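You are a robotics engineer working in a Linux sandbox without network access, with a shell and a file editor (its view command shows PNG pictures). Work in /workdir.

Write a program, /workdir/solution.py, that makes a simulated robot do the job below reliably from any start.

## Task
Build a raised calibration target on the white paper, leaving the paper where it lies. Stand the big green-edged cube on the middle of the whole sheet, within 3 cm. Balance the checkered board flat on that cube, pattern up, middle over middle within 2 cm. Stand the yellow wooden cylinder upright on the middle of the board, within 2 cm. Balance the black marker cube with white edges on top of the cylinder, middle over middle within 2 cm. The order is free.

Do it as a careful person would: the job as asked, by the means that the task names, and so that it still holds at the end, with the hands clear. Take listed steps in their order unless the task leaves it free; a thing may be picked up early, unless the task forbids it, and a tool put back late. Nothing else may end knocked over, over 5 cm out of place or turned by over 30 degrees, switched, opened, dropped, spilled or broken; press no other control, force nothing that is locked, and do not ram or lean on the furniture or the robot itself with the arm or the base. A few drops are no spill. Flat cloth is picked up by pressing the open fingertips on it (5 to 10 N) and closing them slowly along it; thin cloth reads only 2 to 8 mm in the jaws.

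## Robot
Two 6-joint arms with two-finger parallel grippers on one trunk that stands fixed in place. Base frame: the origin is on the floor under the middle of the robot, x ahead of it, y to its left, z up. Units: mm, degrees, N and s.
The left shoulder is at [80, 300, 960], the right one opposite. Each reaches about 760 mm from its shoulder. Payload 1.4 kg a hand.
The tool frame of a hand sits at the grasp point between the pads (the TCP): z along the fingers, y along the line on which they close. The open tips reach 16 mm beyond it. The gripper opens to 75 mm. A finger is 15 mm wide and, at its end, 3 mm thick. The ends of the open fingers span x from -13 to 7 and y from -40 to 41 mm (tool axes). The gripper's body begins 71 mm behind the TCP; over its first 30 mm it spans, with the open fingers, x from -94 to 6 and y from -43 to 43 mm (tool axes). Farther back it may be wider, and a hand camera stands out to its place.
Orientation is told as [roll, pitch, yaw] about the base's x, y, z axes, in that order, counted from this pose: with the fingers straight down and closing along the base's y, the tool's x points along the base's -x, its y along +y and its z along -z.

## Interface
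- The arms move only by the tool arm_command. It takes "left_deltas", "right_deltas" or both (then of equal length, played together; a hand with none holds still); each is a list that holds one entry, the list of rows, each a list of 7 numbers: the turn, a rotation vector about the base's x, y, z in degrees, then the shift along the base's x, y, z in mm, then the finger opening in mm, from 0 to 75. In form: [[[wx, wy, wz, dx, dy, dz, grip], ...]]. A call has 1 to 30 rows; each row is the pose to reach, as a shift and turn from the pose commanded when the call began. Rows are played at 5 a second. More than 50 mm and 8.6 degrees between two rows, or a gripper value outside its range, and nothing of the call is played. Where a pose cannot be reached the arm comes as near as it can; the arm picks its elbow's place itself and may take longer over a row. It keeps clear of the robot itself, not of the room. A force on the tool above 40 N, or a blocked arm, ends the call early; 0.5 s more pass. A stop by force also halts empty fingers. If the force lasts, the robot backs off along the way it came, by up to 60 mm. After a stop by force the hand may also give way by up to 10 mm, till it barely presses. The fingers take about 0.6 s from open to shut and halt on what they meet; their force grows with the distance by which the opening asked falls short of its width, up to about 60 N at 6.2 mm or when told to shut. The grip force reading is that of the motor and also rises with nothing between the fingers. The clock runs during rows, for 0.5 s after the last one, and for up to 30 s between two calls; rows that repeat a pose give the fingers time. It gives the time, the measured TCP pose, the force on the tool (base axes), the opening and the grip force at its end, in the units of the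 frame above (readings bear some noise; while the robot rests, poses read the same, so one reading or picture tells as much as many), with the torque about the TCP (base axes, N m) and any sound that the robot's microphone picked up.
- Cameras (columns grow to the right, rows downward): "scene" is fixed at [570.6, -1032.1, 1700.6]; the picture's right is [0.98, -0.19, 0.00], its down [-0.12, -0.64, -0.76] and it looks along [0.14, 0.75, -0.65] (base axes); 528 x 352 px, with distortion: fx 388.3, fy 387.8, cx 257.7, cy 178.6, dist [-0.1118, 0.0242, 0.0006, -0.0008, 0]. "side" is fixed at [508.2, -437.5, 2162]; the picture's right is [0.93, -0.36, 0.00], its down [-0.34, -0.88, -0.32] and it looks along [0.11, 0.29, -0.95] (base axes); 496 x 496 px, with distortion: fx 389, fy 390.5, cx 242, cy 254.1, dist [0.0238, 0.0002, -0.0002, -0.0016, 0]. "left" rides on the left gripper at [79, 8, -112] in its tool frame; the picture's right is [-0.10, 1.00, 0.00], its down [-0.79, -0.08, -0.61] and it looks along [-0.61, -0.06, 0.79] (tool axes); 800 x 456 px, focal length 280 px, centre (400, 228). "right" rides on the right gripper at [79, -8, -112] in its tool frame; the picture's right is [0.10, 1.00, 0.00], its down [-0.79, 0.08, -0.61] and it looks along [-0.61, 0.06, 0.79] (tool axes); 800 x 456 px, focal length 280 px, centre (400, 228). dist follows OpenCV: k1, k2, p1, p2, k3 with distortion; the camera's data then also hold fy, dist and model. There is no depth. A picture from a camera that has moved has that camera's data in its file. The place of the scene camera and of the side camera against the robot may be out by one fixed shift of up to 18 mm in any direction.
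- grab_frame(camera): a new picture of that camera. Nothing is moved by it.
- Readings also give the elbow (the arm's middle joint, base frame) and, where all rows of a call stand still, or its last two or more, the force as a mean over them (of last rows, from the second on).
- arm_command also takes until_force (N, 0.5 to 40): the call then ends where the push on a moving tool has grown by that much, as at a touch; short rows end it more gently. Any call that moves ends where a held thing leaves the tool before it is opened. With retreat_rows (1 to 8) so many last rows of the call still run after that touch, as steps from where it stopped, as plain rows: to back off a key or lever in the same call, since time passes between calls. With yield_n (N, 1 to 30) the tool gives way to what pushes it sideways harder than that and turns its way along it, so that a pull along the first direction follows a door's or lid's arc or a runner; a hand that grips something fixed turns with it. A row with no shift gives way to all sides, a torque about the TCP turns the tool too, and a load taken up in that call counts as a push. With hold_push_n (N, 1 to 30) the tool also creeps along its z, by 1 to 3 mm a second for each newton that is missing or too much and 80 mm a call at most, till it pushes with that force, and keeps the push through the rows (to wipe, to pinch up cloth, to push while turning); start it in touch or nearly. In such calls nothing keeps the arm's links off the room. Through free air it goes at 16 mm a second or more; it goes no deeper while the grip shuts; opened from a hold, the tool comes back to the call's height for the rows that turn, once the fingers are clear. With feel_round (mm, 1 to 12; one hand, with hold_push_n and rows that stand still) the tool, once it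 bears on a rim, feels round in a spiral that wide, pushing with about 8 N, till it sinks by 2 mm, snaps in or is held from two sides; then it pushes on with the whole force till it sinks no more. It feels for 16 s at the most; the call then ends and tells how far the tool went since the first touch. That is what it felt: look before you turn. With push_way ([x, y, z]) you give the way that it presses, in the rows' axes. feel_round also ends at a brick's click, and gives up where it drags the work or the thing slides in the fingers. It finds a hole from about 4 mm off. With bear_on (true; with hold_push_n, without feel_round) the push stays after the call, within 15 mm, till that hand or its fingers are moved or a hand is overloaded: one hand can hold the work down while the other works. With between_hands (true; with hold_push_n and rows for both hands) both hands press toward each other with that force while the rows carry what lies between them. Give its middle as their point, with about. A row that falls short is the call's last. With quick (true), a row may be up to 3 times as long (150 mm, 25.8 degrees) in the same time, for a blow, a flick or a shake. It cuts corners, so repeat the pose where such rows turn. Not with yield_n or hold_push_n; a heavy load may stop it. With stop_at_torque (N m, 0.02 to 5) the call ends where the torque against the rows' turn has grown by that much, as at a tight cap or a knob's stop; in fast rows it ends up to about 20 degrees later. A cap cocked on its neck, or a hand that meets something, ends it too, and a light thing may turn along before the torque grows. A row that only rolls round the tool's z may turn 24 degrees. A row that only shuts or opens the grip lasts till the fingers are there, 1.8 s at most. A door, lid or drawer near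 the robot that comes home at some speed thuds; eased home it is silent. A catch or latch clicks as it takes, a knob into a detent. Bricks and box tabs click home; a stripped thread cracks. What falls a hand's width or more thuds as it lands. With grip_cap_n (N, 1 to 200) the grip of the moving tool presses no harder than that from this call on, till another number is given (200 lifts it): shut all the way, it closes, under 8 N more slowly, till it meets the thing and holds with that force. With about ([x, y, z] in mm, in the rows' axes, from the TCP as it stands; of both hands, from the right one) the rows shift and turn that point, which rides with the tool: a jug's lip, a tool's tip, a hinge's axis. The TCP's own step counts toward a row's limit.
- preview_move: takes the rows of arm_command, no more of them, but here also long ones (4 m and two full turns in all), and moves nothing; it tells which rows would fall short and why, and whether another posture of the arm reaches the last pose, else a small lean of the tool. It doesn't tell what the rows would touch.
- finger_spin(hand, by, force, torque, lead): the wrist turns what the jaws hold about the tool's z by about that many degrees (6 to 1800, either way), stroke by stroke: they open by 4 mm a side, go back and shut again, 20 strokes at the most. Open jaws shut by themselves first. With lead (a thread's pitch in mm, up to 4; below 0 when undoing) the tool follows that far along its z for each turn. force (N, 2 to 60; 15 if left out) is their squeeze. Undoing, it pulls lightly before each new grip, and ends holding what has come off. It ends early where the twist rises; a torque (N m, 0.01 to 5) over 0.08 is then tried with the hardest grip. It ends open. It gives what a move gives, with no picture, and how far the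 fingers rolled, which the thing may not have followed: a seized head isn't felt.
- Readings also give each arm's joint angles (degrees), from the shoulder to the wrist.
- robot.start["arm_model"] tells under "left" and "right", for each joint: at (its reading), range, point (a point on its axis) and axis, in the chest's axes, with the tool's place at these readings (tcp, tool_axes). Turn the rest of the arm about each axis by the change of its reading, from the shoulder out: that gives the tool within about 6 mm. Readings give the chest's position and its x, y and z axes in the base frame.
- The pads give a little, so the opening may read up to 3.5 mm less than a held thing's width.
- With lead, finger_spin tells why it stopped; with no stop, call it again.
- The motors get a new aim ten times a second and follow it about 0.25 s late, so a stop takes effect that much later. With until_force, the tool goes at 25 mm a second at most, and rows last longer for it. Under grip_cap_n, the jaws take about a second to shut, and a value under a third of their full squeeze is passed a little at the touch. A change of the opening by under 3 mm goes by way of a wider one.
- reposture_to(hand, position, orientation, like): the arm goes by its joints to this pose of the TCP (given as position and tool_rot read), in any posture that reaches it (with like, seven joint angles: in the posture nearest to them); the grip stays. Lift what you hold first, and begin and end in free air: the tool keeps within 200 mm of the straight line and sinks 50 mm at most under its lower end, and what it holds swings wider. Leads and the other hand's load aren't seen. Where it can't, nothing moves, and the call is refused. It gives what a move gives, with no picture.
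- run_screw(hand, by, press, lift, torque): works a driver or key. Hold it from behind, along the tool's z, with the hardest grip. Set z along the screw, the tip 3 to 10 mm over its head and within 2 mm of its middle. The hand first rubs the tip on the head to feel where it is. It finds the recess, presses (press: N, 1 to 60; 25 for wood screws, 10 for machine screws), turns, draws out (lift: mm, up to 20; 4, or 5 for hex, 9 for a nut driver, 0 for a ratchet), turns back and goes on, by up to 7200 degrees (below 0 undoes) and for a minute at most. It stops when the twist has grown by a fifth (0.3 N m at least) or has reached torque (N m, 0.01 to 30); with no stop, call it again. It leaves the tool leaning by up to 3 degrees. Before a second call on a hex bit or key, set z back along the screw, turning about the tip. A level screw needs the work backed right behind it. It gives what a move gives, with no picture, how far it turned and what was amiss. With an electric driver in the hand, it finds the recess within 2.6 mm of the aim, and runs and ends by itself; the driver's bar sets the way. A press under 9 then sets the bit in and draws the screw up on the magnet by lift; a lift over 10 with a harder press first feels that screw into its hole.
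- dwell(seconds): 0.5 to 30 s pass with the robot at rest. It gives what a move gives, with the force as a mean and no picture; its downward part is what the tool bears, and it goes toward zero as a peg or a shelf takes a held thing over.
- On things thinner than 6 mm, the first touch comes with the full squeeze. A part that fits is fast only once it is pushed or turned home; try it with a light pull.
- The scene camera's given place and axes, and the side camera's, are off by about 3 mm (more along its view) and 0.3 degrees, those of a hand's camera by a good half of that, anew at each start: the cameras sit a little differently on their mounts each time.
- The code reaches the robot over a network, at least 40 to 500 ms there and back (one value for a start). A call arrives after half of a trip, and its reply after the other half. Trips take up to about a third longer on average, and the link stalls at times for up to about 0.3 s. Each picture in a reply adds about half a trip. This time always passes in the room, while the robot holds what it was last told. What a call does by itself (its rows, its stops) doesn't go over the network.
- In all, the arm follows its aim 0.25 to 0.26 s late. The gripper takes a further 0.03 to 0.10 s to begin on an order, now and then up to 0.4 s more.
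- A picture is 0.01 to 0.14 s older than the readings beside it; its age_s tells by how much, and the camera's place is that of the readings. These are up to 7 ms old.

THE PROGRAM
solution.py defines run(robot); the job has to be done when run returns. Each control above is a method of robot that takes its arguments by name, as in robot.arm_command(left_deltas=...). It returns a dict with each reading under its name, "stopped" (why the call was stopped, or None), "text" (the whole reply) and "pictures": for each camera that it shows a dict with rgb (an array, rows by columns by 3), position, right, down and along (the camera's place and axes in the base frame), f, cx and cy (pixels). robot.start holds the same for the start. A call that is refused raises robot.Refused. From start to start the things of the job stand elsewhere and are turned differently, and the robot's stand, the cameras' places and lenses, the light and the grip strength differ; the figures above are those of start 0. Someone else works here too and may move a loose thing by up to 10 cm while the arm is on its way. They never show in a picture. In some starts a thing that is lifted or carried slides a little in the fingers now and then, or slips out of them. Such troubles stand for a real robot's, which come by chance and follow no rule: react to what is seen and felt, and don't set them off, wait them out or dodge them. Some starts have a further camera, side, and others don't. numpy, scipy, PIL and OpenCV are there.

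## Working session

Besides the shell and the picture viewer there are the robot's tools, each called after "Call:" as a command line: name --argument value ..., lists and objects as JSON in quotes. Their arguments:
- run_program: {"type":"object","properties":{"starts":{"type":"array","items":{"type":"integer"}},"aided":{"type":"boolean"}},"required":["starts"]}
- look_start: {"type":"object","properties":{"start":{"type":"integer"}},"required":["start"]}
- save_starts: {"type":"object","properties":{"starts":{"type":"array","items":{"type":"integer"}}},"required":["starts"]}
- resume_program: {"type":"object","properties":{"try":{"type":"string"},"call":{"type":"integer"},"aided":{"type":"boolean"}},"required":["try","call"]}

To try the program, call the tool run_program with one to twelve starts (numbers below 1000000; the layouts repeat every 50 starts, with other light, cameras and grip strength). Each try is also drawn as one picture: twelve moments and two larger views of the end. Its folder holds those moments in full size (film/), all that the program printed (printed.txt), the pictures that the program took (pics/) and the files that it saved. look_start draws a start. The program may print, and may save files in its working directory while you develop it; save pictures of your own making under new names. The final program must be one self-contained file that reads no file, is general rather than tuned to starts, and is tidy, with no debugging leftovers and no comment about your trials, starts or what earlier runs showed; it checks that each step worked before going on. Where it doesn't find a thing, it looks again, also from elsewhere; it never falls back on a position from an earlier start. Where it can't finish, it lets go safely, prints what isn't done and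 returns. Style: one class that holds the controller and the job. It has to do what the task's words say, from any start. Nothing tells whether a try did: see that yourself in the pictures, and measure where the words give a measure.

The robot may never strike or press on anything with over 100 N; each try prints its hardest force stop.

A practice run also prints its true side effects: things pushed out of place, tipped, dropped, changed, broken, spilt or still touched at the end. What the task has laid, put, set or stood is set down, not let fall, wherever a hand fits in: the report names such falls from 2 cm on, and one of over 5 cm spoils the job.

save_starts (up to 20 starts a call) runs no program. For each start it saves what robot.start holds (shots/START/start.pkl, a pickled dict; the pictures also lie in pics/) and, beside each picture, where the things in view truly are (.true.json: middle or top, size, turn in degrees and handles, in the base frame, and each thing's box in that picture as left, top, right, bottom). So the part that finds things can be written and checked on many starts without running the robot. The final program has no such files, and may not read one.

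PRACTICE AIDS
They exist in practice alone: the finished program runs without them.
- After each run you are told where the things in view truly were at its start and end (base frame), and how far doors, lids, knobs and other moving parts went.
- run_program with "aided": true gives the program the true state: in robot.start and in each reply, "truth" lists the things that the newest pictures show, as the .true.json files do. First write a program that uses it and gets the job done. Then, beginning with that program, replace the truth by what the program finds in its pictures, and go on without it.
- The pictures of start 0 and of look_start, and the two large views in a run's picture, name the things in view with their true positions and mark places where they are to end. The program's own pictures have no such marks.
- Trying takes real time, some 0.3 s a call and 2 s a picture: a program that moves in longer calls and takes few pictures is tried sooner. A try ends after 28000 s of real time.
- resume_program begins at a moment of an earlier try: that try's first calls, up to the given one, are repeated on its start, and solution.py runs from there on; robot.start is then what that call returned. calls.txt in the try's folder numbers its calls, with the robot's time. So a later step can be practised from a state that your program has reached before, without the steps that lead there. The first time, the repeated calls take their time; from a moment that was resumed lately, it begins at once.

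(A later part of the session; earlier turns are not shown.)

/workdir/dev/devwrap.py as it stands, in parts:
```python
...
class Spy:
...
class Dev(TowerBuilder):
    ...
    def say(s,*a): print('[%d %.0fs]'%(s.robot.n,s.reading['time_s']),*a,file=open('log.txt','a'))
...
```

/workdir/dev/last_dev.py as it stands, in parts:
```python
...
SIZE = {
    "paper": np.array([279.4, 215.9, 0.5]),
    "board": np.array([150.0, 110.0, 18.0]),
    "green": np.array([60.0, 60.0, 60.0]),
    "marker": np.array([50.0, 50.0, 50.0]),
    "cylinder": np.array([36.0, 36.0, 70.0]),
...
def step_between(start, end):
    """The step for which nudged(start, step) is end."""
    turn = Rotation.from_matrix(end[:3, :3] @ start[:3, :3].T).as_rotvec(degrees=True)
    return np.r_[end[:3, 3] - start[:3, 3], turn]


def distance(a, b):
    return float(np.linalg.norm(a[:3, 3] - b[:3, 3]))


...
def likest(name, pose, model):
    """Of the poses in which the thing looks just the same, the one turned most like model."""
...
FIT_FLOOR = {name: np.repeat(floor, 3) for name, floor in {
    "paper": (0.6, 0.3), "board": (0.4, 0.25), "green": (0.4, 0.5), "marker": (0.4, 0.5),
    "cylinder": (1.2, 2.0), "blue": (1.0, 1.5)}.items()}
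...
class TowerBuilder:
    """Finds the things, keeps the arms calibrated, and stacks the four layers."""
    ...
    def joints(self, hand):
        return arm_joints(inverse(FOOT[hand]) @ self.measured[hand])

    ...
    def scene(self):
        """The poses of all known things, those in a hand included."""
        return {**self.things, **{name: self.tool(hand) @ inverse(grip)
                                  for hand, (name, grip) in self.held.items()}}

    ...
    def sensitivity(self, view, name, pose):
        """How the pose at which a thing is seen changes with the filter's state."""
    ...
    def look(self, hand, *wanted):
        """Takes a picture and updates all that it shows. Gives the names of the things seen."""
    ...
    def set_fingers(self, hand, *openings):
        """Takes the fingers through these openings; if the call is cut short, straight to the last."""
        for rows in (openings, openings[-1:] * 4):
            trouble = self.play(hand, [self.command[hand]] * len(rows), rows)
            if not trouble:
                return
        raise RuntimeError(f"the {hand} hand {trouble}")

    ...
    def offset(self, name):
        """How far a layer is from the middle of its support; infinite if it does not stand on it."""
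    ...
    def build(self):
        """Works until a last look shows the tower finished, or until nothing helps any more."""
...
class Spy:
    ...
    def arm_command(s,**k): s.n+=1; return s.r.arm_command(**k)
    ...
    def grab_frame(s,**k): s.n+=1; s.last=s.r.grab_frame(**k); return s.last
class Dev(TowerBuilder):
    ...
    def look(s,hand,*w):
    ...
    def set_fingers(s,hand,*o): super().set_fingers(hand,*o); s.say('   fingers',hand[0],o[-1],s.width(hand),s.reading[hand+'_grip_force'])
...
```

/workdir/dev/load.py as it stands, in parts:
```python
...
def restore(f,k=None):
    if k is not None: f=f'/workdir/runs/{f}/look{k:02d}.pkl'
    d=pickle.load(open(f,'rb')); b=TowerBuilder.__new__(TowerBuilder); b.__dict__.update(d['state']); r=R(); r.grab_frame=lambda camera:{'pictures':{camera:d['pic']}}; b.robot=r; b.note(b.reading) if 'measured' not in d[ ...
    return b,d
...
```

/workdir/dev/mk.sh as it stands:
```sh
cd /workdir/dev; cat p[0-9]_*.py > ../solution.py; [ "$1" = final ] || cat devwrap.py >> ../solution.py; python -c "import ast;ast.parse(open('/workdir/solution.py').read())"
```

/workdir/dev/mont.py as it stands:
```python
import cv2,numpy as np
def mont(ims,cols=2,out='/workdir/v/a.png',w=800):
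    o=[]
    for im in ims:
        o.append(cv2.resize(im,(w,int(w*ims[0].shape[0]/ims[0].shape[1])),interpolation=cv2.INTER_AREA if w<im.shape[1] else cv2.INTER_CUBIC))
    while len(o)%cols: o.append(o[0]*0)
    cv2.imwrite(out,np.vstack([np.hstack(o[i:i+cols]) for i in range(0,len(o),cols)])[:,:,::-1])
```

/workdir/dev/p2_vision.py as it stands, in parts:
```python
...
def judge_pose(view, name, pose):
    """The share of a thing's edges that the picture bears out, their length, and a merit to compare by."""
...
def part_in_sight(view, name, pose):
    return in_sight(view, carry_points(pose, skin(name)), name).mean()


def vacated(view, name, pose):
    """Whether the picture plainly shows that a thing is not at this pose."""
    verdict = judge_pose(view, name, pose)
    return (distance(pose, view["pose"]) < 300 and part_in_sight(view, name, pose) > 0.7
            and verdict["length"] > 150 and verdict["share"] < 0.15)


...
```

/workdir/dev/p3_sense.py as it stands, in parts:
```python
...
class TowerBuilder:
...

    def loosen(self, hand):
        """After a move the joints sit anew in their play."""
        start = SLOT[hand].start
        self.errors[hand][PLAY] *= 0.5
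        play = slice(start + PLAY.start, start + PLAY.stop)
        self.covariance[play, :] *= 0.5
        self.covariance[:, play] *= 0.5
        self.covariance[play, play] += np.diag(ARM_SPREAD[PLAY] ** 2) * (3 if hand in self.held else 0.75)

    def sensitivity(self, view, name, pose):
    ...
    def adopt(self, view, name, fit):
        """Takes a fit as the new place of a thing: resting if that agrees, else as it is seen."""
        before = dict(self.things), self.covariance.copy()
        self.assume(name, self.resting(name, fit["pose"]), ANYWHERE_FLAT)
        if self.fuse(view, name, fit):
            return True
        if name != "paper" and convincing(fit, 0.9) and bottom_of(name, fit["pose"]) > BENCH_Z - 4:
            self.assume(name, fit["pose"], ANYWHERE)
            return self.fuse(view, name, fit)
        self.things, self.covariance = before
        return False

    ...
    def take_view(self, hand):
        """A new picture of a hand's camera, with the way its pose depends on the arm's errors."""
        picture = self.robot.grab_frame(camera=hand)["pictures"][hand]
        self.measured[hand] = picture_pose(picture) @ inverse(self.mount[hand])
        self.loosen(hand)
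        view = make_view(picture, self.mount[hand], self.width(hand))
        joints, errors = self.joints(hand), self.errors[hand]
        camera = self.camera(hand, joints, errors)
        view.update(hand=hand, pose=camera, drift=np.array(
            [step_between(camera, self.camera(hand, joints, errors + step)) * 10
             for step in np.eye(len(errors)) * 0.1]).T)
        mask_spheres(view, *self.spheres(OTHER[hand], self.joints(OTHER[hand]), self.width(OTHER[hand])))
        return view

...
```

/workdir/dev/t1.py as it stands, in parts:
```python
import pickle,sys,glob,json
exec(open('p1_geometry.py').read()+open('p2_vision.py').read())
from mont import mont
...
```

View /workdir/v/a.png

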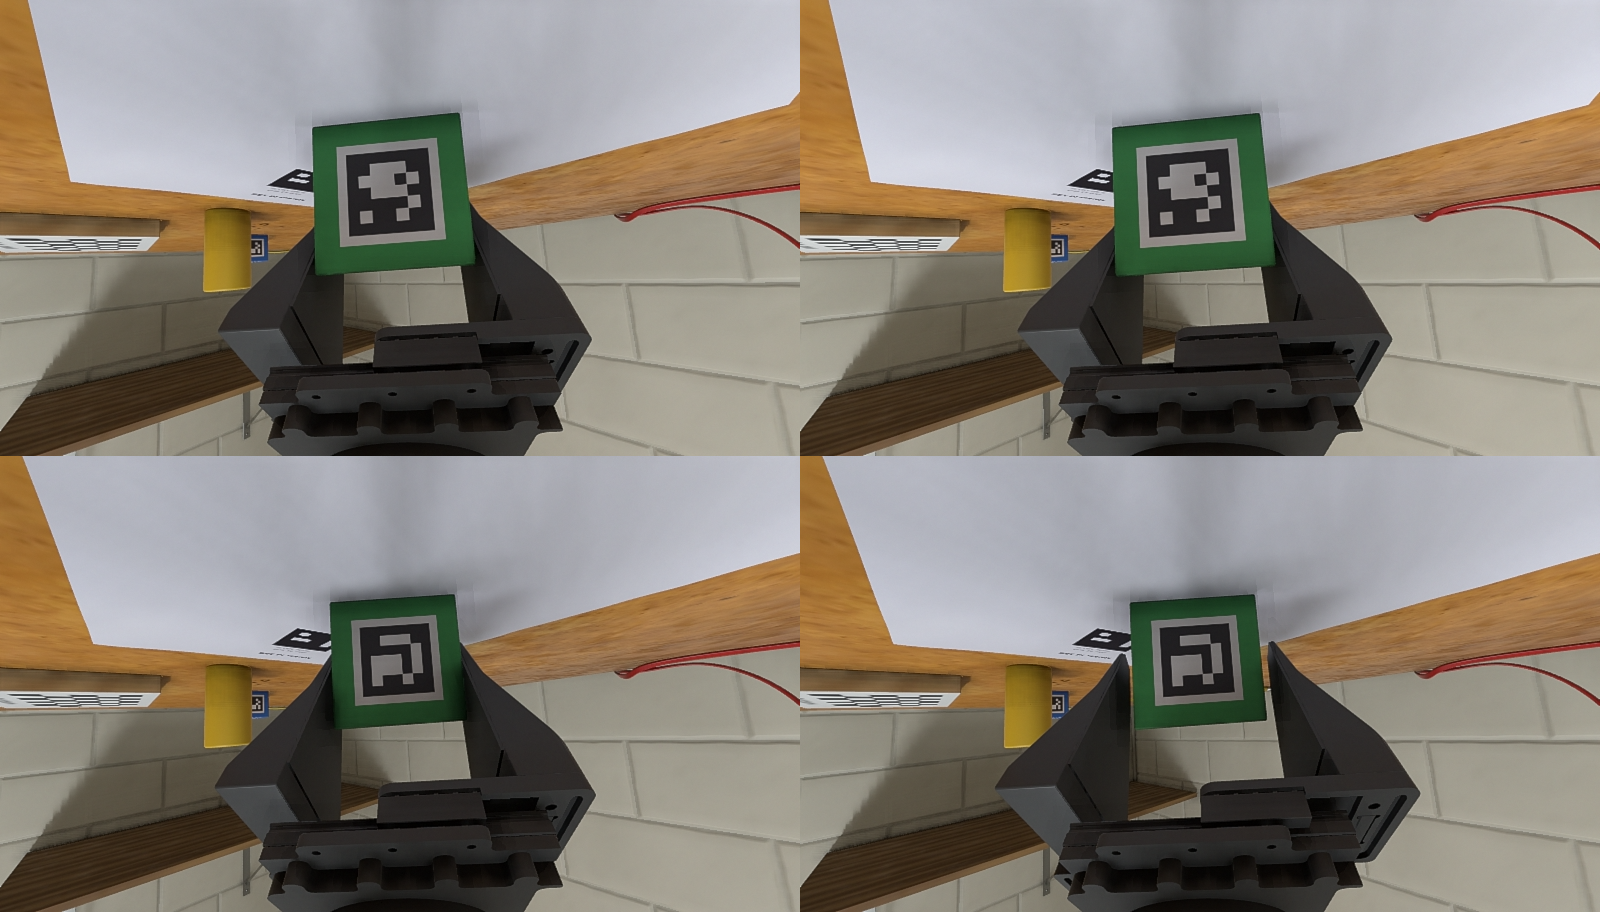

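```bash
cd /workdir; cat > solution.py <<'E'
import numpy as np, cv2
def run(robot):
    def show(tag):
        r=robot.grab_frame(camera='left')
        print(tag,[ (t['centre'],t.get('yaw'),t.get('tilt'),t.get('foot_top_z')) for t in r['truth'] if t['name']=='test cube' and t['size'][0]>50])
    r=robot.arm_command(left_deltas=[[[0,0,0,0,0,9,0]]]); print(r['left_gripper_width'],r['left_grip_force'],r['left_ft_force'],r['left_position'],r['stopped'])
    show('up')
    for w in (58,62,66):
        r=robot.arm_command(left_deltas=[[[0,0,0,0,0,0,w]]]); print(r['left_gripper_width'],r['left_grip_force'],r['left_ft_force'],r['left_position'],r['stopped'])
        show(str(w))
E
```

```text
(no output)
```

Call:
resume_program --try "020_start27" --call 40 --aided true

```text
start 27: the program ran to its end; ended at 96 s after 8 calls; force stops 0; side effects: none; picture: runs/023_start27/film.png
truly, at the start (base frame, mm): test cube middle [549.0, 258.0, 890.0], turned -64.0 degrees; workbench top top [764.0, 20.0, 860.0], turned -90.0 degrees; calibration board middle [511.0, -257.0, 869.0], turned -90.0 degrees; wooden cylinder middle [608.0, -123.0, 895.0], turned 56.0 degrees; marker cube middle [454.0, 145.0, 885.0], turned 147.0 degrees; test cube middle [680.0, -300.0, 880.0], turned -90.0 degrees; paper sheet middle [630.0, 70.0, 860.0], its own corners [[527.0, 213.0, 860.0], [517.0, -66.0, 861.0], [733.0, -73.0, 860.0], [743.0, 206.0, 861.0]], 100% lying open
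truly, at the end (base frame, mm): test cube middle [629.0, 67.0, 890.0], turned -131.0 degrees; workbench top top [764.0, 20.0, 860.0], turned -90.0 degrees; calibration board middle [511.0, -257.0, 869.0], turned -90.0 degrees; wooden cylinder middle [608.0, -123.0, 895.0], turned 56.0 degrees; marker cube middle [454.0, 145.0, 885.0], turned 147.0 degrees; paper sheet middle [628.0, 69.0, 860.0], its own corners [[524.0, 212.0, 860.0], [517.0, -67.0, 861.0], [732.0, -73.0, 860.0], [740.0, 206.0, 861.0]], 100% lying open; test cube middle [680.0, -300.0, 880.0], turned -90.0 degrees; sensor plug middle [1026.0, -140.0, 866.0], turned 36.0 degrees
59.9 50.5 [-6.2, 1.3, -0.7] [628.5, 66.3, 905.7] None
up [([629.0, 67.0, 890.0], -131.0, 0, [860.0, 921.0])]
59.9 12.7 [-4.2, 1.2, -0.8] [628.8, 66.4, 905.5] None
58 [([629.0, 67.0, 890.0], -131.0, 0, [860.0, 921.0])]
61.7 0.1 [-4.9, 1.7, 0.0] [628.1, 66.6, 905.2] None
62 [([629.0, 67.0, 890.0], -131.0, 0, [860.0, 920.0])]
66.0 0.1 [-1.1, 0.1, -1.0] [628.1, 66.3, 905.2] None
66 [([629.0, 67.0, 890.0], -131.0, 0, [860.0, 920.0])]
```

```bash
cd /workdir; cat > solution.py <<'E'
import numpy as np, cv2
def run(robot):
    def show(tag):
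        r=robot.grab_frame(camera='left')
        print(tag,[ (t['centre'],t.get('yaw'),t.get('tilt'),t.get('foot_top_z')) for t in r['truth'] if t['name']=='test cube' and t['size'][0]>50])
    for i in range(3):
        r=robot.dwell(seconds=4); print(r['left_gripper_width'],r['left_grip_force'],r['left_ft_force'],r['left_ft_torque'],r['left_position'],r['stopped'])
    show('up')
    for w in (58,62,66):
        r=robot.arm_command(left_deltas=[[[0,0,0,0,0,0,w]]]); print(r['left_gripper_width'],r['left_grip_force'],r['left_ft_force'],r['left_position'],r['stopped'])
        show(str(w))
E
```

```text
(no output)
```

Call:
resume_program --try "020_start27" --call 40 --aided true

```text
start 27: the program ran to its end; ended at 109 s after 10 calls; force stops 0; side effects: none; picture: runs/024_start27/film.png
truly, at the start (base frame, mm): test cube middle [549.0, 258.0, 890.0], turned -64.0 degrees; workbench top top [764.0, 20.0, 860.0], turned -90.0 degrees; calibration board middle [511.0, -257.0, 869.0], turned -90.0 degrees; wooden cylinder middle [608.0, -123.0, 895.0], turned 56.0 degrees; marker cube middle [454.0, 145.0, 885.0], turned 147.0 degrees; test cube middle [680.0, -300.0, 880.0], turned -90.0 degrees; paper sheet middle [630.0, 70.0, 860.0], its own corners [[527.0, 213.0, 860.0], [517.0, -66.0, 861.0], [733.0, -73.0, 860.0], [743.0, 206.0, 861.0]], 100% lying open
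truly, at the end (base frame, mm): test cube middle [633.0, 66.0, 890.0], turned -131.0 degrees; workbench top top [764.0, 20.0, 860.0], turned -90.0 degrees; calibration board middle [511.0, -257.0, 869.0], turned -90.0 degrees; wooden cylinder middle [608.0, -123.0, 895.0], turned 56.0 degrees; marker cube middle [454.0, 145.0, 885.0], turned 147.0 degrees; paper sheet middle [631.0, 68.0, 860.0], its own corners [[528.0, 211.0, 860.0], [519.0, -68.0, 861.0], [735.0, -75.0, 860.0], [744.0, 204.0, 861.0]], 100% lying open; test cube middle [680.0, -300.0, 880.0], turned -90.0 degrees; sensor plug middle [1026.0, -140.0, 866.0], turned 36.0 degrees
59.9 50.6 [-2.6, 0.6, 0.9] [0.03, 0.04, 0.02] [632.5, 64.7, 905.6] None
59.9 50.3 [-1.6, 0.9, 0.5] [0.02, 0.05, -0.04] [632.5, 64.7, 905.6] None
59.9 50.7 [-2.7, 1.0, 0.6] [0.05, 0.06, -0.01] [632.5, 64.8, 905.6] None
up [([633.0, 66.0, 891.0], -131.0, 1, [860.0, 921.0])]
60.0 12.2 [-3.3, 1.8, 1.3] [632.2, 64.9, 905.4] None
58 [([633.0, 66.0, 891.0], -131.0, 1, [860.0, 921.0])]
61.8 0.0 [0.7, -0.4, 0.2] [632.5, 65.0, 906.2] None
62 [([633.0, 66.0, 890.0], -131.0, 0, [860.0, 920.0])]
65.7 0.1 [0.8, -0.9, 0.1] [632.5, 65.0, 906.1] None
66 [([633.0, 66.0, 890.0], -131.0, 0, [860.0, 920.0])]
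```

```bash
cd /workdir; cp dev/last_dev.py solution.py; cd dev; cat > c1.py <<'E'
exec(open('load.py').read())
def fuse(self, view, name, fit, old=TowerBuilder.fuse):
    pose = self.things[name]
    seen = step_between(pose, likest(name, fit["pose"], pose))
    ray = pose[:3, 3] - view["pose"][:3, 3]
    noise = np.linalg.inv(fit["information"] + np.eye(6) * 1e-4) * 2 + np.diag(FIT_FLOOR[name] ** 2)
    noise[:3, :3] += np.outer(ray, ray) * (FIT_FLOOR[name][0] * 0.01) ** 2
    matrix = self.sensitivity(view, name, pose)
    S=matrix @ self.covariance @ matrix.T + noise
    print('   ',name,'seen',seen,'sd',np.sqrt(np.diag(S)),'chi2 %.0f'%(seen@np.linalg.solve(S,seen)),'share %.2f len %d'%(fit['share'],fit['length']))
    return old(self,view,name,fit)
TowerBuilder.fuse=fuse
for a in sys.argv[1:]:
    r,k=a.split(':'); b,d=restore(r,int(k)); b.alarms=dict.fromkeys(SIZE,0)
    print(a,d['hand'],'age',d['pic'].get('age_s'),'joints',b.joints(d['hand']),'errors',b.errors[d['hand']][:6],b.errors[d['hand']][18:])
    print(b.look(d['hand'],*d['wanted']))
E
python c1.py 020_start6:24 020_start6:26 020_start6:27 020_start6:28 020_start6:29 020_start6:33 020_start25:43 020_start25:47
```

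```text
020_start6:24 right age 0.12 joints [27.1 20.5 50.7 70.5 -4.  -2.1] errors [-0.4  0.2  0.5 -1.5  3.2  0.9] [ 0.1 -0.1 -0.   0.   0.1  0.2]
    paper seen [ 3.8 -0.8  2.2  0.1 -0.2  0.4] sd [2.7 2.4 2.8 0.8 0.6 0.7] chi2 4 share 0.98 len 274
    marker seen [-3.3  0.7 -1.  -0.4  0.2  0.4] sd [1.3 3.2 2.6 0.9 0.9 0.9] chi2 12 share 1.00 len 267
{'marker', 'edge', 'paper', 'board'}
020_start6:26 right age 0.127 joints [26.9 17.4 59.8 64.1 -3.7 -1.5] errors [-0.3  0.1  0.5 -1.6  3.3  0.7] [ 0.   0.1  0.   0.   0.1 -0.1]
    paper seen [ 3.5 -2.6  0.5  0.2  0.1  0. ] sd [2.5 2.1 2.6 0.7 0.5 0.6] chi2 6 share 0.97 len 305
    marker seen [-1.4  1.6 -0.7  0.   0.2  0.2] sd [1.1 2.4 1.9 0.8 0.8 0.8] chi2 4 share 1.00 len 304
{'marker', 'edge', 'paper', 'board'}
020_start6:27 left age 0.123 joints [-58.   67.   64.7 -40.2  71.2 -87.6] errors [0.4 1.2 0.8 2.2 1.7 4.3] [ 0.   0.   0.1  0.1 -0.1 -0.2]
    paper seen [-0.2  0.1 -0.2 -0.2  0.2  1. ] sd [132.1 141.4  49.3   0.6  11.5   1.1] chi2 2 share 1.00 len 332
    green seen [-0.8 -1.3 -0.3 -0.1  0.1  0.2] sd [1.5 1.4 0.8 0.6 0.8 0.7] chi2 2 share 1.00 len 660
{'paper', 'green'}
020_start6:28 left age 0.131 joints [-16.2  34.4  54.8  49.4 -33.  -36.8] errors [0.4 1.2 0.9 2.1 1.6 4.3] [ 0.   0.   0.1  0.1 -0.  -0.1]
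    board seen [  0.    0.  -11.5   0.4   1.5  -0. ] sd [60.1 60.1  1.8  0.5  0.5 30. ] chi2 42 share 1.00 len 862
    board seen [0. 0. 0. 0. 0. 0.] sd [60.1 60.1 60.  30.  30.  30. ] chi2 0 share 1.00 len 862
    cylinder seen [-7.5  4.1 -9.4  0.7  1.   0. ] sd [ 2.8 13.5  5.   9.1  2.9 73.2] chi2 25 share 0.96 len 117
{'cylinder', 'edge', 'board'}
020_start6:29 right age 0.113 joints [ 51.3  50.   87.  -43.  -69.1  86.6] errors [-0.3  0.1  0.6 -1.6  3.3  0.6] [ 0.1  0.1  0.1  0.   0.2 -0.1]
    paper seen [ 2.7 -0.2  0.2  0.1  0.6  0.4] sd [114.4 141.4  81.1   7.5  19.3   7.3] chi2 4 share 1.00 len 376
    board seen [ 1.4 -0.9  5.7  0.7 -0.6  0.1] sd [2.5 3.  1.9 0.6 0.5 0.6] chi2 17 share 0.98 len 830
    green seen [ 0.2  0.9 -1.8  0.4 -0.3  0.6] sd [1.9 1.6 1.3 0.8 1.2 0.7] chi2 6 share 0.97 len 388
{'green', 'paper', 'board'}
020_start6:33 left age 0.115 joints [-31.5  19.7  73.2  36.7  -1.3  -2.6] errors [0.6 1.4 0.6 2.1 1.6 4.1] [ 0.1 -0.3 -0.3 -0.4 -0.  -0. ]
    paper seen [ 7.6 -3.9  6.4 -0.8 -1.  -0.3] sd [2.9 2.  2.7 0.9 1.  0.7] chi2 29 share 1.00 len 202
    paper seen [ 0.   0.   6.4 -0.7 -1.   0. ] sd [60.2 60.1  2.8  1.   1.  30. ] chi2 10 share 1.00 len 202
    green seen [ 4.4 -3.3  1.8 -0.  -0.1 -0.1] sd [2.5 2.  2.3 1.  1.1 1.8] chi2 13 share 1.00 len 293
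{'board', 'paper', 'green'}
020_start25:43 left age 0.043 joints [-46.8  23.6 118.1 -17.7  42.7  26.9] errors [ 0.   0.4 -0.   2.5 -0.5  0.3] [ 0.  -0.  -0.1 -0.  -0.  -0.1]
    blue seen [ 5.3  0.4 -0.2  0.1 -0.2 -1.3] sd [5.3 5.1 2.6 2.  2.  9.2] chi2 4 share 1.00 len 177
{'blue'}
020_start25:47 left age 0.03 joints [-46.9  23.7 118.  -17.6  42.8  26.8] errors [ 0.1  0.3  0.1  2.5 -0.6  0.3] [ 0.  -0.  -0.1 -0.  -0.  -0. ]
    blue seen [ 5.4  0.2  0.1  0.1 -0.  -1.5] sd [5.3 5.  2.6 2.  2.  8.8] chi2 4 share 1.00 len 177
{'blue'}
```

```bash
cd /workdir/dev; cat > c2.py <<'E'
exec(open('load.py').read())
from multiprocessing import Pool
OUT=[]
def fuse(self, view, name, fit, old=TowerBuilder.fuse):
    pose = self.things[name]
    seen = step_between(pose, likest(name, fit["pose"], pose))
    ray = pose[:3, 3] - view["pose"][:3, 3]
    noise = np.linalg.inv(fit["information"] + np.eye(6) * 1e-4) * 2 + np.diag(FIT_FLOOR[name] ** 2)
    noise[:3, :3] += np.outer(ray, ray) * (FIT_FLOOR[name][0] * 0.01) ** 2
    matrix = self.sensitivity(view, name, pose)
    S=matrix @ self.covariance @ matrix.T + noise
    OUT.append((name,seen,np.sqrt(np.diag(S)),seen@np.linalg.solve(S,seen),fit['share'],fit['length'],np.linalg.norm(ray)))
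    return old(self,view,name,fit)
TowerBuilder.fuse=fuse
def one(r):
    res=[]
    for f in sorted(glob.glob(f'/workdir/runs/{r}/look*.pkl')):
        b,d=restore(f); b.alarms=dict.fromkeys(SIZE,0); OUT.clear(); j=b.joints(d['hand']); b.look(d['hand'],*d['wanted'])
        res.append((r,int(f[-6:-4]),d['hand'],d['pic'].get('age_s'),j,d['hand'] in b.held,list(OUT)))
    return res
with Pool(2) as P: R_=sum(P.map(one,sorted(os.path.basename(r) for a in sys.argv[1:] for r in glob.glob(f'/workdir/runs/{a}'))),[])
pickle.dump(R_,open('/workdir/v/c2.pkl','wb'))
for r,k,h,age,j,held,out in R_:
    for n,seen,sd,chi,share,l,dist in out:
        if chi>22: print(r,k,h[0],'held' if held else '',n,'age',age,'chi %d'%chi,seen,sd,'s%.2f l%d d%d'%(share,l,dist),j.round())
c=np.array([o[3] for x in R_ for o in x[6]]); print(len(c),np.percentile(c,[50,75,90,95,99]))
E
time timeout 570 python c2.py '020_*'
```

```text
020_start25 4 r  blue age 0.031 chi 53 [ -2.4   1.2  -1.9   0.6   0.2 -19.6] [8.2 4.5 5.5 2.1 6.7 3. ] s1.00 l147 d379 [ 4. 35. 57. 80. -0. -1.]
020_start27 14 l  green age 0.086 chi 29 [ 13.9 -20.3  -0.9   0.1  -0.  -16.5] [7.5 6.1 0.9 0.7 0.7 4.1] s1.00 l478 d191 [-17.  40.  70.  26. -19. -17.]
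020_start6 28 l  board age 0.131 chi 41 [  0.    0.  -11.5   0.4   1.5  -0. ] [60.1 60.1  1.8  0.5  0.5 30. ] s1.00 l862 d303 [-16.  34.  55.  49. -33. -37.]
020_start6 28 l  cylinder age 0.131 chi 25 [-7.5  4.1 -9.4  0.7  1.   0. ] [ 2.8 13.5  5.   9.1  2.9 73.2] s0.96 l117 d576 [-16.  34.  55.  49. -33. -37.]
020_start6 33 l  paper age 0.115 chi 29 [ 7.6 -3.9  6.4 -0.8 -1.  -0.3] [2.9 2.  2.7 0.9 1.  0.7] s1.00 l202 d355 [-32.  20.  73.  37.  -1.  -3.]
020_start69 67 r  board age 0.096 chi 30 [ 4.5 -4.2  0.6  0.2 -0.  -3. ] [2.2 1.8 2.  0.6 0.8 1.2] s1.00 l160 d282 [20. 28. 66. 23. -3. -3.]
1865 [ 0.8  1.6  3.1  4.5 10.3]
real	5m4.160s
user	9m24.477s
sys	0m9.323s
```

```bash
cd /workdir/dev; python - <<'E'
def sub(f,a,b):
    s=open(f).read(); assert s.count(a)==1,(f,a,s.count(a)); open(f,'w').write(s.replace(a,b))
sub('p2_vision.py','''    """Whether the picture plainly shows that a thing is not at this pose."""
    verdict = judge_pose(view, name, pose)
    return (distance(pose, view["pose"]) < 300 and part_in_sight(view, name, pose) > 0.7
            and verdict["length"] > 150 and verdict["share"] < 0.15)
''','''    """Whether the picture, taken from near by and above the bench, shows that a thing is not at this pose."""
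    if distance(pose, view["pose"]) > 300 or view["pose"][2, 3] < BENCH_Z + 25:
        return False
    verdict = judge_pose(view, name, pose)
    return part_in_sight(view, name, pose) > 0.7 and verdict["length"] > 150 and verdict["share"] < 0.15
''')
sub('p3_sense.py','''    def loosen(self, hand):
        """After a move the joints sit anew in their play."""
        start = SLOT[hand].start
        self.errors[hand][PLAY] *= 0.5
        play = slice(start + PLAY.start, start + PLAY.stop)
        self.covariance[play, :] *= 0.5
        self.covariance[:, play] *= 0.5
        self.covariance[play, play] += np.diag(ARM_SPREAD[PLAY] ** 2) * (3 if hand in self.held else 0.75)
''','''    def loosen(self, hand, kept, fresh):
        """Lets the joints sit anew in their play: a part of the old error is kept, and fresh variance comes in."""
        start = SLOT[hand].start
        self.errors[hand][PLAY] *= kept
        play = slice(start + PLAY.start, start + PLAY.stop)
        self.covariance[play, :] *= kept
        self.covariance[:, play] *= kept
        self.covariance[play, play] += np.diag(ARM_SPREAD[PLAY] ** 2) * fresh
''')
sub('p3_sense.py','''        self.loosen(hand)
''','''        self.loosen(hand, 0.5, 3 if hand in self.held else 0.75)
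''')
sub('p3_sense.py','''        if self.fuse(view, name, fit):
            return True
        if name != "paper"''','''        for play in (0, 20):
            self.loosen(view["hand"], 1, play)
            if self.fuse(view, name, fit):
                return True
        if name != "paper"''')
E
python c1.py 020_start6:28 020_start6:33; sh mk.sh; python -m pyflakes ../solution.py 2>&1 | head; cat p[0-9]_*.py > /workdir/v/final.py; python - <<'E'
import re,ast
s=open('/workdir/v/final.py').read(); t=ast.parse(s)
names=[n.id for n in ast.walk(t) if isinstance(n,ast.Name) and isinstance(n.ctx,ast.Store) and n.id.isupper()]+[n.name for n in ast.walk(t) if isinstance(n,ast.FunctionDef)]
print([n for n in set(names) if len(re.findall(r'\b'+n+r'\b',s))<2]); print(max(map(len,s.split('\n'))), [i for i,l in enumerate(s.split('\n')) if len(l)>120])
E
```

```text
020_start6:28 left age 0.131 joints [-16.2  34.4  54.8  49.4 -33.  -36.8] errors [0.4 1.2 0.9 2.1 1.6 4.3] [ 0.   0.   0.1  0.1 -0.  -0.1]
    board seen [  0.    0.  -11.5   0.4   1.5  -0. ] sd [60.1 60.1  1.8  0.5  0.5 30. ] chi2 42 share 1.00 len 862
    board seen [  0.    0.  -11.5   0.4   1.5  -0. ] sd [60.3 60.4  6.9  0.8  1.1 30. ] chi2 3 share 1.00 len 862
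    green seen [ 0.6 -1.6 -0.  -0.1  0.   0.1] sd [4.8 6.4 3.8 1.8 1.8 1.1] chi2 0 share 0.99 len 205
    cylinder seen [-2.8 -2.3 -0.1 -0.   0.1 -0. ] sd [ 2.9 12.7  4.6  8.8  2.5 66.1] chi2 2 share 1.00 len 115
{'edge', 'board', 'green', 'cylinder'}
020_start6:33 left age 0.115 joints [-31.5  19.7  73.2  36.7  -1.3  -2.6] errors [0.6 1.4 0.6 2.1 1.6 4.1] [ 0.1 -0.3 -0.3 -0.4 -0.  -0. ]
    paper seen [ 7.6 -3.9  6.4 -0.8 -1.  -0.3] sd [2.9 2.  2.7 0.9 1.  0.7] chi2 29 share 1.00 len 202
    paper seen [ 0.   0.   6.4 -0.7 -1.   0. ] sd [60.2 60.1  2.8  1.   1.  30. ] chi2 10 share 1.00 len 202
    green seen [ 4.4 -3.3  1.8 -0.  -0.1 -0.1] sd [2.5 2.  2.3 1.  1.1 1.8] chi2 13 share 1.00 len 293
{'green', 'paper', 'board'}
python3.13: No module named pyflakes
['__init__', 'run']
120 []
```

```bash
cd /workdir/dev; cat > droptest.py <<'E'

class Dropper(Dev):
    def __init__(s,robot):
        super().__init__(robot)
        rng=np.random.default_rng(int(robot.start['pictures']['left']['rgb'].sum()))
        s.todo={'board':rng.uniform(.25,.95), str(rng.choice(['green','cylinder','cylinder','marker'])):rng.uniform(.3,.95)}
        if rng.random()<.3: del s.todo['board']
    def follow(s,hand,path,speed,bearing_load=True):
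        if hand in s.held and speed==CARRYING and s.held[hand][0] in s.todo:
            n=s.held[hand][0]; f=s.todo.pop(n)
            super().follow(hand,path[:max(2,int(len(path)*f))],speed,bearing_load)
            s.say('DROP',n,'%.2f'%f,s.scene()[n][:3,3])
            s.set_fingers(hand,75,75,75,75,75); s.set_fingers(hand,0,0,0,0)
            raise RuntimeError('test drop')
        return super().follow(hand,path,speed,bearing_load)
def run(robot):
    b=Dropper(Spy(robot))
    b.build()
    b.say('END offsets',np.array([b.offset(n) for n in LAYERS]))
E
sh mk.sh; cat droptest.py >> ../solution.py
```

```text
(no output)
```

Call:
run_program --starts '[100,101,102,103,104,105,106,108,111,113,116,117]' --aided true

```text
start 100: the program ran to its end; ended at 472 s after 217 calls; force stops 0; side effects: none; picture: runs/025_start100/film.png
truly, at the start (base frame, mm): test cube middle [418.0, 218.0, 890.0], turned 4.0 degrees; workbench top top [764.0, -30.0, 860.0], turned -90.0 degrees; calibration board middle [426.0, -257.0, 869.0], turned -90.0 degrees; wooden cylinder middle [550.0, -310.0, 895.0], turned -117.0 degrees; marker cube middle [437.0, -31.0, 885.0], turned -5.0 degrees; test cube middle [673.0, -350.0, 880.0], turned -90.0 degrees; paper sheet middle [630.0, 20.0, 860.0], its own corners [[527.0, 163.0, 860.0], [517.0, -116.0, 861.0], [733.0, -123.0, 860.0], [743.0, 156.0, 861.0]], 100% lying open
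truly, at the end (base frame, mm): test cube middle [631.0, 18.0, 890.0], turned 64.0 degrees; workbench top top [764.0, -30.0, 860.0], turned -90.0 degrees; calibration board middle [633.0, 17.0, 929.0], turned -91.0 degrees; wooden cylinder middle [634.0, 20.0, 973.0], turned -141.0 degrees; marker cube middle [636.0, 20.0, 1033.0], turned 98.0 degrees; test cube middle [673.0, -350.0, 880.0], turned -90.0 degrees
Setback: test drop.
Setback: test drop.
offsets [2.2 2.  4.  1.5]

start 101: the program ran to its end; ended at 1387 s after 555 calls; force stops 0; side effects: checker board tipped; checker board was dropped, not set down; picture: runs/025_start101/film.png
truly, at the start (base frame, mm): test cube middle [600.0, 204.0, 890.0], turned 48.0 degrees; workbench top top [764.0, -80.0, 860.0], turned -90.0 degrees; calibration board middle [481.0, -282.0, 869.0], turned -90.0 degrees; wooden cylinder middle [666.0, -239.0, 895.0], turned 23.0 degrees; marker cube middle [413.0, 80.0, 885.0], turned -168.0 degrees; test cube middle [664.0, -400.0, 880.0], turned -90.0 degrees; paper sheet middle [630.0, -30.0, 860.0], its own corners [[527.0, 113.0, 860.0], [517.0, -166.0, 861.0], [733.0, -173.0, 860.0], [743.0, 106.0, 861.0]], 100% lying open
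truly, at the end (base frame, mm): test cube middle [625.0, -14.0, 890.0], turned 45.0 degrees; workbench top top [764.0, -80.0, 860.0], turned -90.0 degrees; calibration board middle [642.0, -125.0, 869.0], turned -15.0 degrees; wooden cylinder middle [666.0, -239.0, 895.0], turned 23.0 degrees; marker cube middle [413.0, 80.0, 885.0], turned -168.0 degrees; test cube middle [664.0, -400.0, 880.0], turned -90.0 degrees
truly, parts that move: clear button slides from 0 (shut) to 3 (open) mm: -0 at the start, -0 to -0 on the way, -0 at the end; capture button slides from 0 (shut) to 3 (open) mm: -0 at the start, -0 to -0 on the way, -0 at the end
Setback: test drop.
Setback: the checkered board is not to be seen.
Setback: the checkered board is not to be seen.
Setback: the checkered board is not to be seen.
Setback: the checkered board is not to be seen.
Setback: the checkered board is not to be seen.
Setback: the checkered board is not to be seen.
Setback: the checkered board is not to be seen.
Setback: the checkered board is not to be seen.
Setback: the checkered board is not to be seen.
Setback: the checkered board is not to be seen.
Setback: the checkered board is not to be seen.
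Setback: the checkered board is not to be seen.
Setback: the checkered board is not to be seen.
Setback: the checkered board is not to be seen.
offsets [46.6  inf  inf  inf]

start 102: the program ran to its end; ended at 308 s after 143 calls; force stops 0; side effects: yellow roller was dropped, not set down; wooden cylinder was let fall 6 cm into its place; picture: runs/025_start102/film.png
truly, at the start (base frame, mm): test cube middle [483.0, 290.0, 890.0], turned 101.0 degrees; workbench top top [764.0, -30.0, 860.0], turned -90.0 degrees; calibration board middle [481.0, -319.0, 869.0], turned -90.0 degrees; wooden cylinder middle [653.0, -178.0, 895.0], turned 151.0 degrees; marker cube middle [479.0, 11.0, 885.0], turned -169.0 degrees; test cube middle [667.0, -350.0, 880.0], turned -90.0 degrees; paper sheet middle [630.0, 20.0, 860.0], its own corners [[527.0, 163.0, 860.0], [517.0, -116.0, 861.0], [733.0, -123.0, 860.0], [743.0, 156.0, 861.0]], 100% lying open
truly, at the end (base frame, mm): test cube middle [634.0, 16.0, 890.0], turned 51.0 degrees; workbench top top [764.0, -30.0, 860.0], turned -90.0 degrees; calibration board middle [634.0, 16.0, 929.0], turned -80.0 degrees; wooden cylinder middle [636.0, 20.0, 973.0], turned 128.0 degrees; marker cube middle [639.0, 18.0, 1033.0], turned -148.0 degrees; test cube middle [667.0, -350.0, 880.0], turned -90.0 degrees
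Setback: test drop.
offsets [5.3 0.6 5.4 3.1]

start 103: the program ran to its end; ended at 482 s after 141 calls; force stops 0; side effects: none; picture: runs/025_start103/film.png
truly, at the start (base frame, mm): test cube middle [530.0, 232.0, 890.0], turned -151.0 degrees; workbench top top [764.0, -30.0, 860.0], turned -90.0 degrees; calibration board middle [494.0, -307.0, 869.0], turned -90.0 degrees; wooden cylinder middle [593.0, -169.0, 895.0], turned 71.0 degrees; marker cube middle [446.0, -8.0, 885.0], turned -11.0 degrees; test cube middle [658.0, -350.0, 880.0], turned -90.0 degrees; paper sheet middle [630.0, 20.0, 860.0], its own corners [[527.0, 163.0, 860.0], [517.0, -116.0, 861.0], [733.0, -123.0, 860.0], [743.0, 156.0, 861.0]], 100% lying open
truly, at the end (base frame, mm): test cube middle [445.0, 222.0, 890.0], turned 177.0 degrees; workbench top top [764.0, -30.0, 860.0], turned -90.0 degrees; calibration board middle [494.0, -307.0, 869.0], turned -90.0 degrees; wooden cylinder middle [593.0, -169.0, 895.0], turned 71.0 degrees; marker cube middle [446.0, -8.0, 885.0], turned -11.0 degrees; test cube middle [658.0, -350.0, 880.0], turned -90.0 degrees
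Setback: test drop.
Setback: the paper is not where it was.
Setback: the place for the green cube has moved.
Setback: the left hand is held up.
Setback: the left hand is held up.
Setback: the left hand is held up.
Setback: the left hand is held up.
Setback: the left hand is held up.
Setback: the left hand is held up.
Setback: the left hand is held up.
Setback: the left hand is held up.
Setback: the left hand is held up.
Setback: the left hand is held up.
Setback: the left hand is held up.
Setback: the left hand is held up.
Setback: the left hand is held up.
offsets [inf inf inf inf]

start 104: the program ran to its end; ended at 400 s after 163 calls; force stops 0; side effects: none; picture: runs/025_start104/film.png
truly, at the start (base frame, mm): test cube middle [530.0, 264.0, 890.0], turned -136.0 degrees; workbench top top [764.0, -30.0, 860.0], turned -90.0 degrees; calibration board middle [440.0, -312.0, 869.0], turned -90.0 degrees; wooden cylinder middle [629.0, -268.0, 895.0], turned 130.0 degrees; marker cube middle [480.0, -4.0, 885.0], turned 137.0 degrees; test cube middle [661.0, -350.0, 880.0], turned -90.0 degrees; paper sheet middle [630.0, 20.0, 860.0], its own corners [[527.0, 163.0, 860.0], [517.0, -116.0, 861.0], [733.0, -123.0, 860.0], [743.0, 156.0, 861.0]], 100% lying open
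truly, at the end (base frame, mm): test cube middle [630.0, 19.0, 890.0], turned -114.0 degrees; workbench top top [764.0, -30.0, 860.0], turned -90.0 degrees; calibration board middle [631.0, 18.0, 929.0], turned -80.0 degrees; wooden cylinder middle [630.0, 15.0, 973.0], turned 101.0 degrees; marker cube middle [633.0, 16.0, 1033.0], turned 122.0 degrees; test cube middle [661.0, -350.0, 880.0], turned -90.0 degrees
Setback: test drop.
offsets [1.2 1.1 1.9 2.3]

start 105: the program ran to its end; ended at 426 s after 168 calls; force stops 0; side effects: none; picture: runs/025_start105/film.png
truly, at the start (base frame, mm): test cube middle [500.0, 190.0, 890.0], turned 19.0 degrees; workbench top top [714.0, -80.0, 860.0], turned -90.0 degrees; calibration board middle [387.0, -173.0, 869.0], turned -90.0 degrees; wooden cylinder middle [757.0, -225.0, 895.0], turned 161.0 degrees; marker cube middle [398.0, 104.0, 885.0], turned 91.0 degrees; test cube middle [664.0, -425.0, 880.0], turned -90.0 degrees; paper sheet middle [580.0, -30.0, 860.0], its own corners [[477.0, 113.0, 860.0], [467.0, -166.0, 861.0], [683.0, -173.0, 860.0], [693.0, 106.0, 861.0]], 100% lying open
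truly, at the end (base frame, mm): test cube middle [582.0, -32.0, 890.0], turned 48.0 degrees; workbench top top [714.0, -80.0, 860.0], turned -90.0 degrees; calibration board middle [582.0, -30.0, 929.0], turned -1.0 degrees; wooden cylinder middle [580.0, -31.0, 973.0], turned 143.0 degrees; marker cube middle [585.0, -29.0, 1033.0], turned 129.0 degrees; test cube middle [664.0, -425.0, 880.0], turned -90.0 degrees
Setback: test drop.
offsets [2.5 1.9 0.8 5.5]

start 106: the program ran to its end; ended at 507 s after 172 calls; force stops 0; side effects: yellow roller tipped; yellow roller was dropped, not set down; wooden cylinder was let fall 12 cm into its place; picture: runs/025_start106/film.png
truly, at the start (base frame, mm): test cube middle [528.0, 220.0, 890.0], turned -108.0 degrees; workbench top top [764.0, -80.0, 860.0], turned -90.0 degrees; calibration board middle [444.0, -370.0, 869.0], turned -90.0 degrees; wooden cylinder middle [561.0, -341.0, 895.0], turned -126.0 degrees; marker cube middle [414.0, 159.0, 885.0], turned -23.0 degrees; test cube middle [670.0, -400.0, 880.0], turned -90.0 degrees; paper sheet middle [630.0, -30.0, 860.0], its own corners [[527.0, 113.0, 860.0], [517.0, -166.0, 861.0], [733.0, -173.0, 860.0], [743.0, 106.0, 861.0]], 100% lying open
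truly, at the end (base frame, mm): test cube middle [648.0, -43.0, 890.0], turned -120.0 degrees; workbench top top [764.0, -80.0, 860.0], turned -90.0 degrees; calibration board middle [647.0, -44.0, 929.0], turned -161.0 degrees; wooden cylinder middle [729.0, -182.0, 878.0], turned 139.0 degrees; marker cube middle [414.0, 159.0, 885.0], turned -23.0 degrees; test cube middle [670.0, -400.0, 880.0], turned -90.0 degrees
Setback: test drop.
Setback: no way to take the cylinder.
Setback: no way to take the cylinder.
Setback: no way to take the cylinder.
Setback: no way to take the cylinder.
Setback: no way to take the cylinder.
Setback: no way to take the cylinder.
Setback: no way to take the cylinder.
Setback: no way to take the cylinder.
Setback: no way to take the cylinder.
Setback: no way to take the cylinder.
Setback: no way to take the cylinder.
Setback: no way to take the cylinder.
Setback: no way to take the cylinder.
Setback: no way to take the cylinder.
offsets [17.6  1.5  inf  inf]

start 108: the program ran to its end; ended at 565 s after 271 calls; force stops 0; side effects: none; picture: runs/025_start108/film.png
truly, at the start (base frame, mm): test cube middle [537.0, 206.0, 890.0], turned 47.0 degrees; workbench top top [764.0, -30.0, 860.0], turned -90.0 degrees; calibration board middle [488.0, -312.0, 869.0], turned -90.0 degrees; wooden cylinder middle [717.0, -167.0, 895.0], turned 101.0 degrees; marker cube middle [447.0, 18.0, 885.0], turned 40.0 degrees; test cube middle [684.0, -350.0, 880.0], turned -90.0 degrees; paper sheet middle [630.0, 20.0, 860.0], its own corners [[527.0, 163.0, 860.0], [517.0, -116.0, 861.0], [733.0, -123.0, 860.0], [743.0, 156.0, 861.0]], 100% lying open
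truly, at the end (base frame, mm): test cube middle [609.0, 7.0, 890.0], turned 74.0 degrees; workbench top top [764.0, -30.0, 860.0], turned -90.0 degrees; calibration board middle [612.0, 7.0, 929.0], turned -79.0 degrees; wooden cylinder middle [613.0, 8.0, 973.0], turned 111.0 degrees; marker cube middle [619.0, 10.0, 1033.0], turned 32.0 degrees; test cube middle [684.0, -350.0, 880.0], turned -90.0 degrees
Setback: test drop.
Setback: test drop.
Setback: the right hand stopped in row 10 (right hand): the held thing left the tool; the commanded pose is now the measured one.
offsets [0.9 2.1 3.6 4.5]

start 111: the program ran to its end; ended at 504 s after 227 calls; force stops 0; side effects: none; picture: runs/025_start111/film.png
truly, at the start (base frame, mm): test cube middle [597.0, 205.0, 890.0], turned -65.0 degrees; workbench top top [764.0, -30.0, 860.0], turned -90.0 degrees; calibration board middle [614.0, -288.0, 869.0], turned -90.0 degrees; wooden cylinder middle [657.0, -149.0, 895.0], turned -86.0 degrees; marker cube middle [436.0, 105.0, 885.0], turned 154.0 degrees; test cube middle [714.0, -373.0, 880.0], turned -90.0 degrees; paper sheet middle [630.0, 20.0, 860.0], its own corners [[527.0, 163.0, 860.0], [517.0, -116.0, 861.0], [733.0, -123.0, 860.0], [743.0, 156.0, 861.0]], 100% lying open
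truly, at the end (base frame, mm): test cube middle [633.0, 23.0, 890.0], turned -30.0 degrees; workbench top top [764.0, -30.0, 860.0], turned -90.0 degrees; calibration board middle [632.0, 24.0, 929.0], turned -38.0 degrees; wooden cylinder middle [632.0, 24.0, 973.0], turned 61.0 degrees; marker cube middle [636.0, 21.0, 1033.0], turned -29.0 degrees
Setback: test drop.
offsets [1.6 2.  1.4 5. ]

start 113: the program ran to its end; ended at 369 s after 167 calls; force stops 0; side effects: none; picture: runs/025_start113/film.png
truly, at the start (base frame, mm): test cube middle [410.0, 228.0, 890.0], turned -1.0 degrees; workbench top top [714.0, -80.0, 860.0], turned -90.0 degrees; calibration board middle [455.0, -342.0, 869.0], turned -90.0 degrees; wooden cylinder middle [613.0, -256.0, 895.0], turned 70.0 degrees; marker cube middle [426.0, 92.0, 885.0], turned 81.0 degrees; test cube middle [622.0, -400.0, 880.0], turned -90.0 degrees; paper sheet middle [580.0, -30.0, 860.0], its own corners [[477.0, 113.0, 860.0], [467.0, -166.0, 861.0], [683.0, -173.0, 860.0], [693.0, 106.0, 861.0]], 100% lying open
truly, at the end (base frame, mm): test cube middle [579.0, -29.0, 890.0], turned -50.0 degrees; workbench top top [714.0, -80.0, 860.0], turned -90.0 degrees; calibration board middle [578.0, -29.0, 929.0], turned 0.0 degrees; wooden cylinder middle [579.0, -30.0, 973.0], turned 19.0 degrees; marker cube middle [582.0, -33.0, 1033.0], turned 58.0 degrees; test cube middle [622.0, -400.0, 880.0], turned -90.0 degrees
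Setback: test drop.
Setback: test drop.
offsets [2.1 0.3 2.4 4. ]

start 116: the program ran to its end; ended at 318 s after 138 calls; force stops 0; side effects: wooden cylinder was let fall 2 cm into its place; picture: runs/025_start116/film.png
truly, at the start (base frame, mm): test cube middle [420.0, 271.0, 890.0], turned -160.0 degrees; workbench top top [764.0, -130.0, 860.0], turned -90.0 degrees; calibration board middle [457.0, -248.0, 869.0], turned -90.0 degrees; wooden cylinder middle [659.0, -289.0, 895.0], turned -144.0 degrees; marker cube middle [487.0, 16.0, 885.0], turned -14.0 degrees; test cube middle [654.0, -450.0, 880.0], turned -90.0 degrees; paper sheet middle [630.0, -80.0, 860.0], its own corners [[527.0, 63.0, 860.0], [517.0, -216.0, 861.0], [733.0, -223.0, 860.0], [743.0, 56.0, 861.0]], 100% lying open
truly, at the end (base frame, mm): test cube middle [634.0, -84.0, 890.0], turned 123.0 degrees; workbench top top [764.0, -130.0, 860.0], turned -90.0 degrees; calibration board middle [632.0, -84.0, 929.0], turned -25.0 degrees; wooden cylinder middle [635.0, -82.0, 973.0], turned -162.0 degrees; marker cube middle [637.0, -81.0, 1033.0], turned 31.0 degrees; test cube middle [654.0, -450.0, 880.0], turned -90.0 degrees
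Setback: test drop.
Setback: test drop.
offsets [5.2 1.5 3.5 3.4]

start 117: the program ran to its end; ended at 494 s after 235 calls; force stops 0; side effects: none; picture: runs/025_start117/film.png
truly, at the start (base frame, mm): test cube middle [416.0, 254.0, 890.0], turned -96.0 degrees; workbench top top [764.0, -130.0, 860.0], turned -90.0 degrees; calibration board middle [442.0, -420.0, 869.0], turned -90.0 degrees; wooden cylinder middle [642.0, -393.0, 895.0], turned 48.0 degrees; marker cube middle [456.0, -1.0, 885.0], turned 83.0 degrees; test cube middle [660.0, -450.0, 880.0], turned -90.0 degrees; paper sheet middle [630.0, -80.0, 860.0], its own corners [[527.0, 63.0, 860.0], [517.0, -216.0, 861.0], [733.0, -223.0, 860.0], [743.0, 56.0, 861.0]], 100% lying open
truly, at the end (base frame, mm): test cube middle [630.0, -88.0, 890.0], turned -130.0 degrees; workbench top top [764.0, -130.0, 860.0], turned -90.0 degrees; calibration board middle [634.0, -86.0, 929.0], turned -106.0 degrees; wooden cylinder middle [631.0, -87.0, 973.0], turned -166.0 degrees; marker cube middle [635.0, -85.0, 1033.0], turned 113.0 degrees; test cube middle [660.0, -450.0, 880.0], turned -90.0 degrees
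Setback: test drop.
Setback: test drop.
offsets [8.  1.7 0.7 2.4]
```

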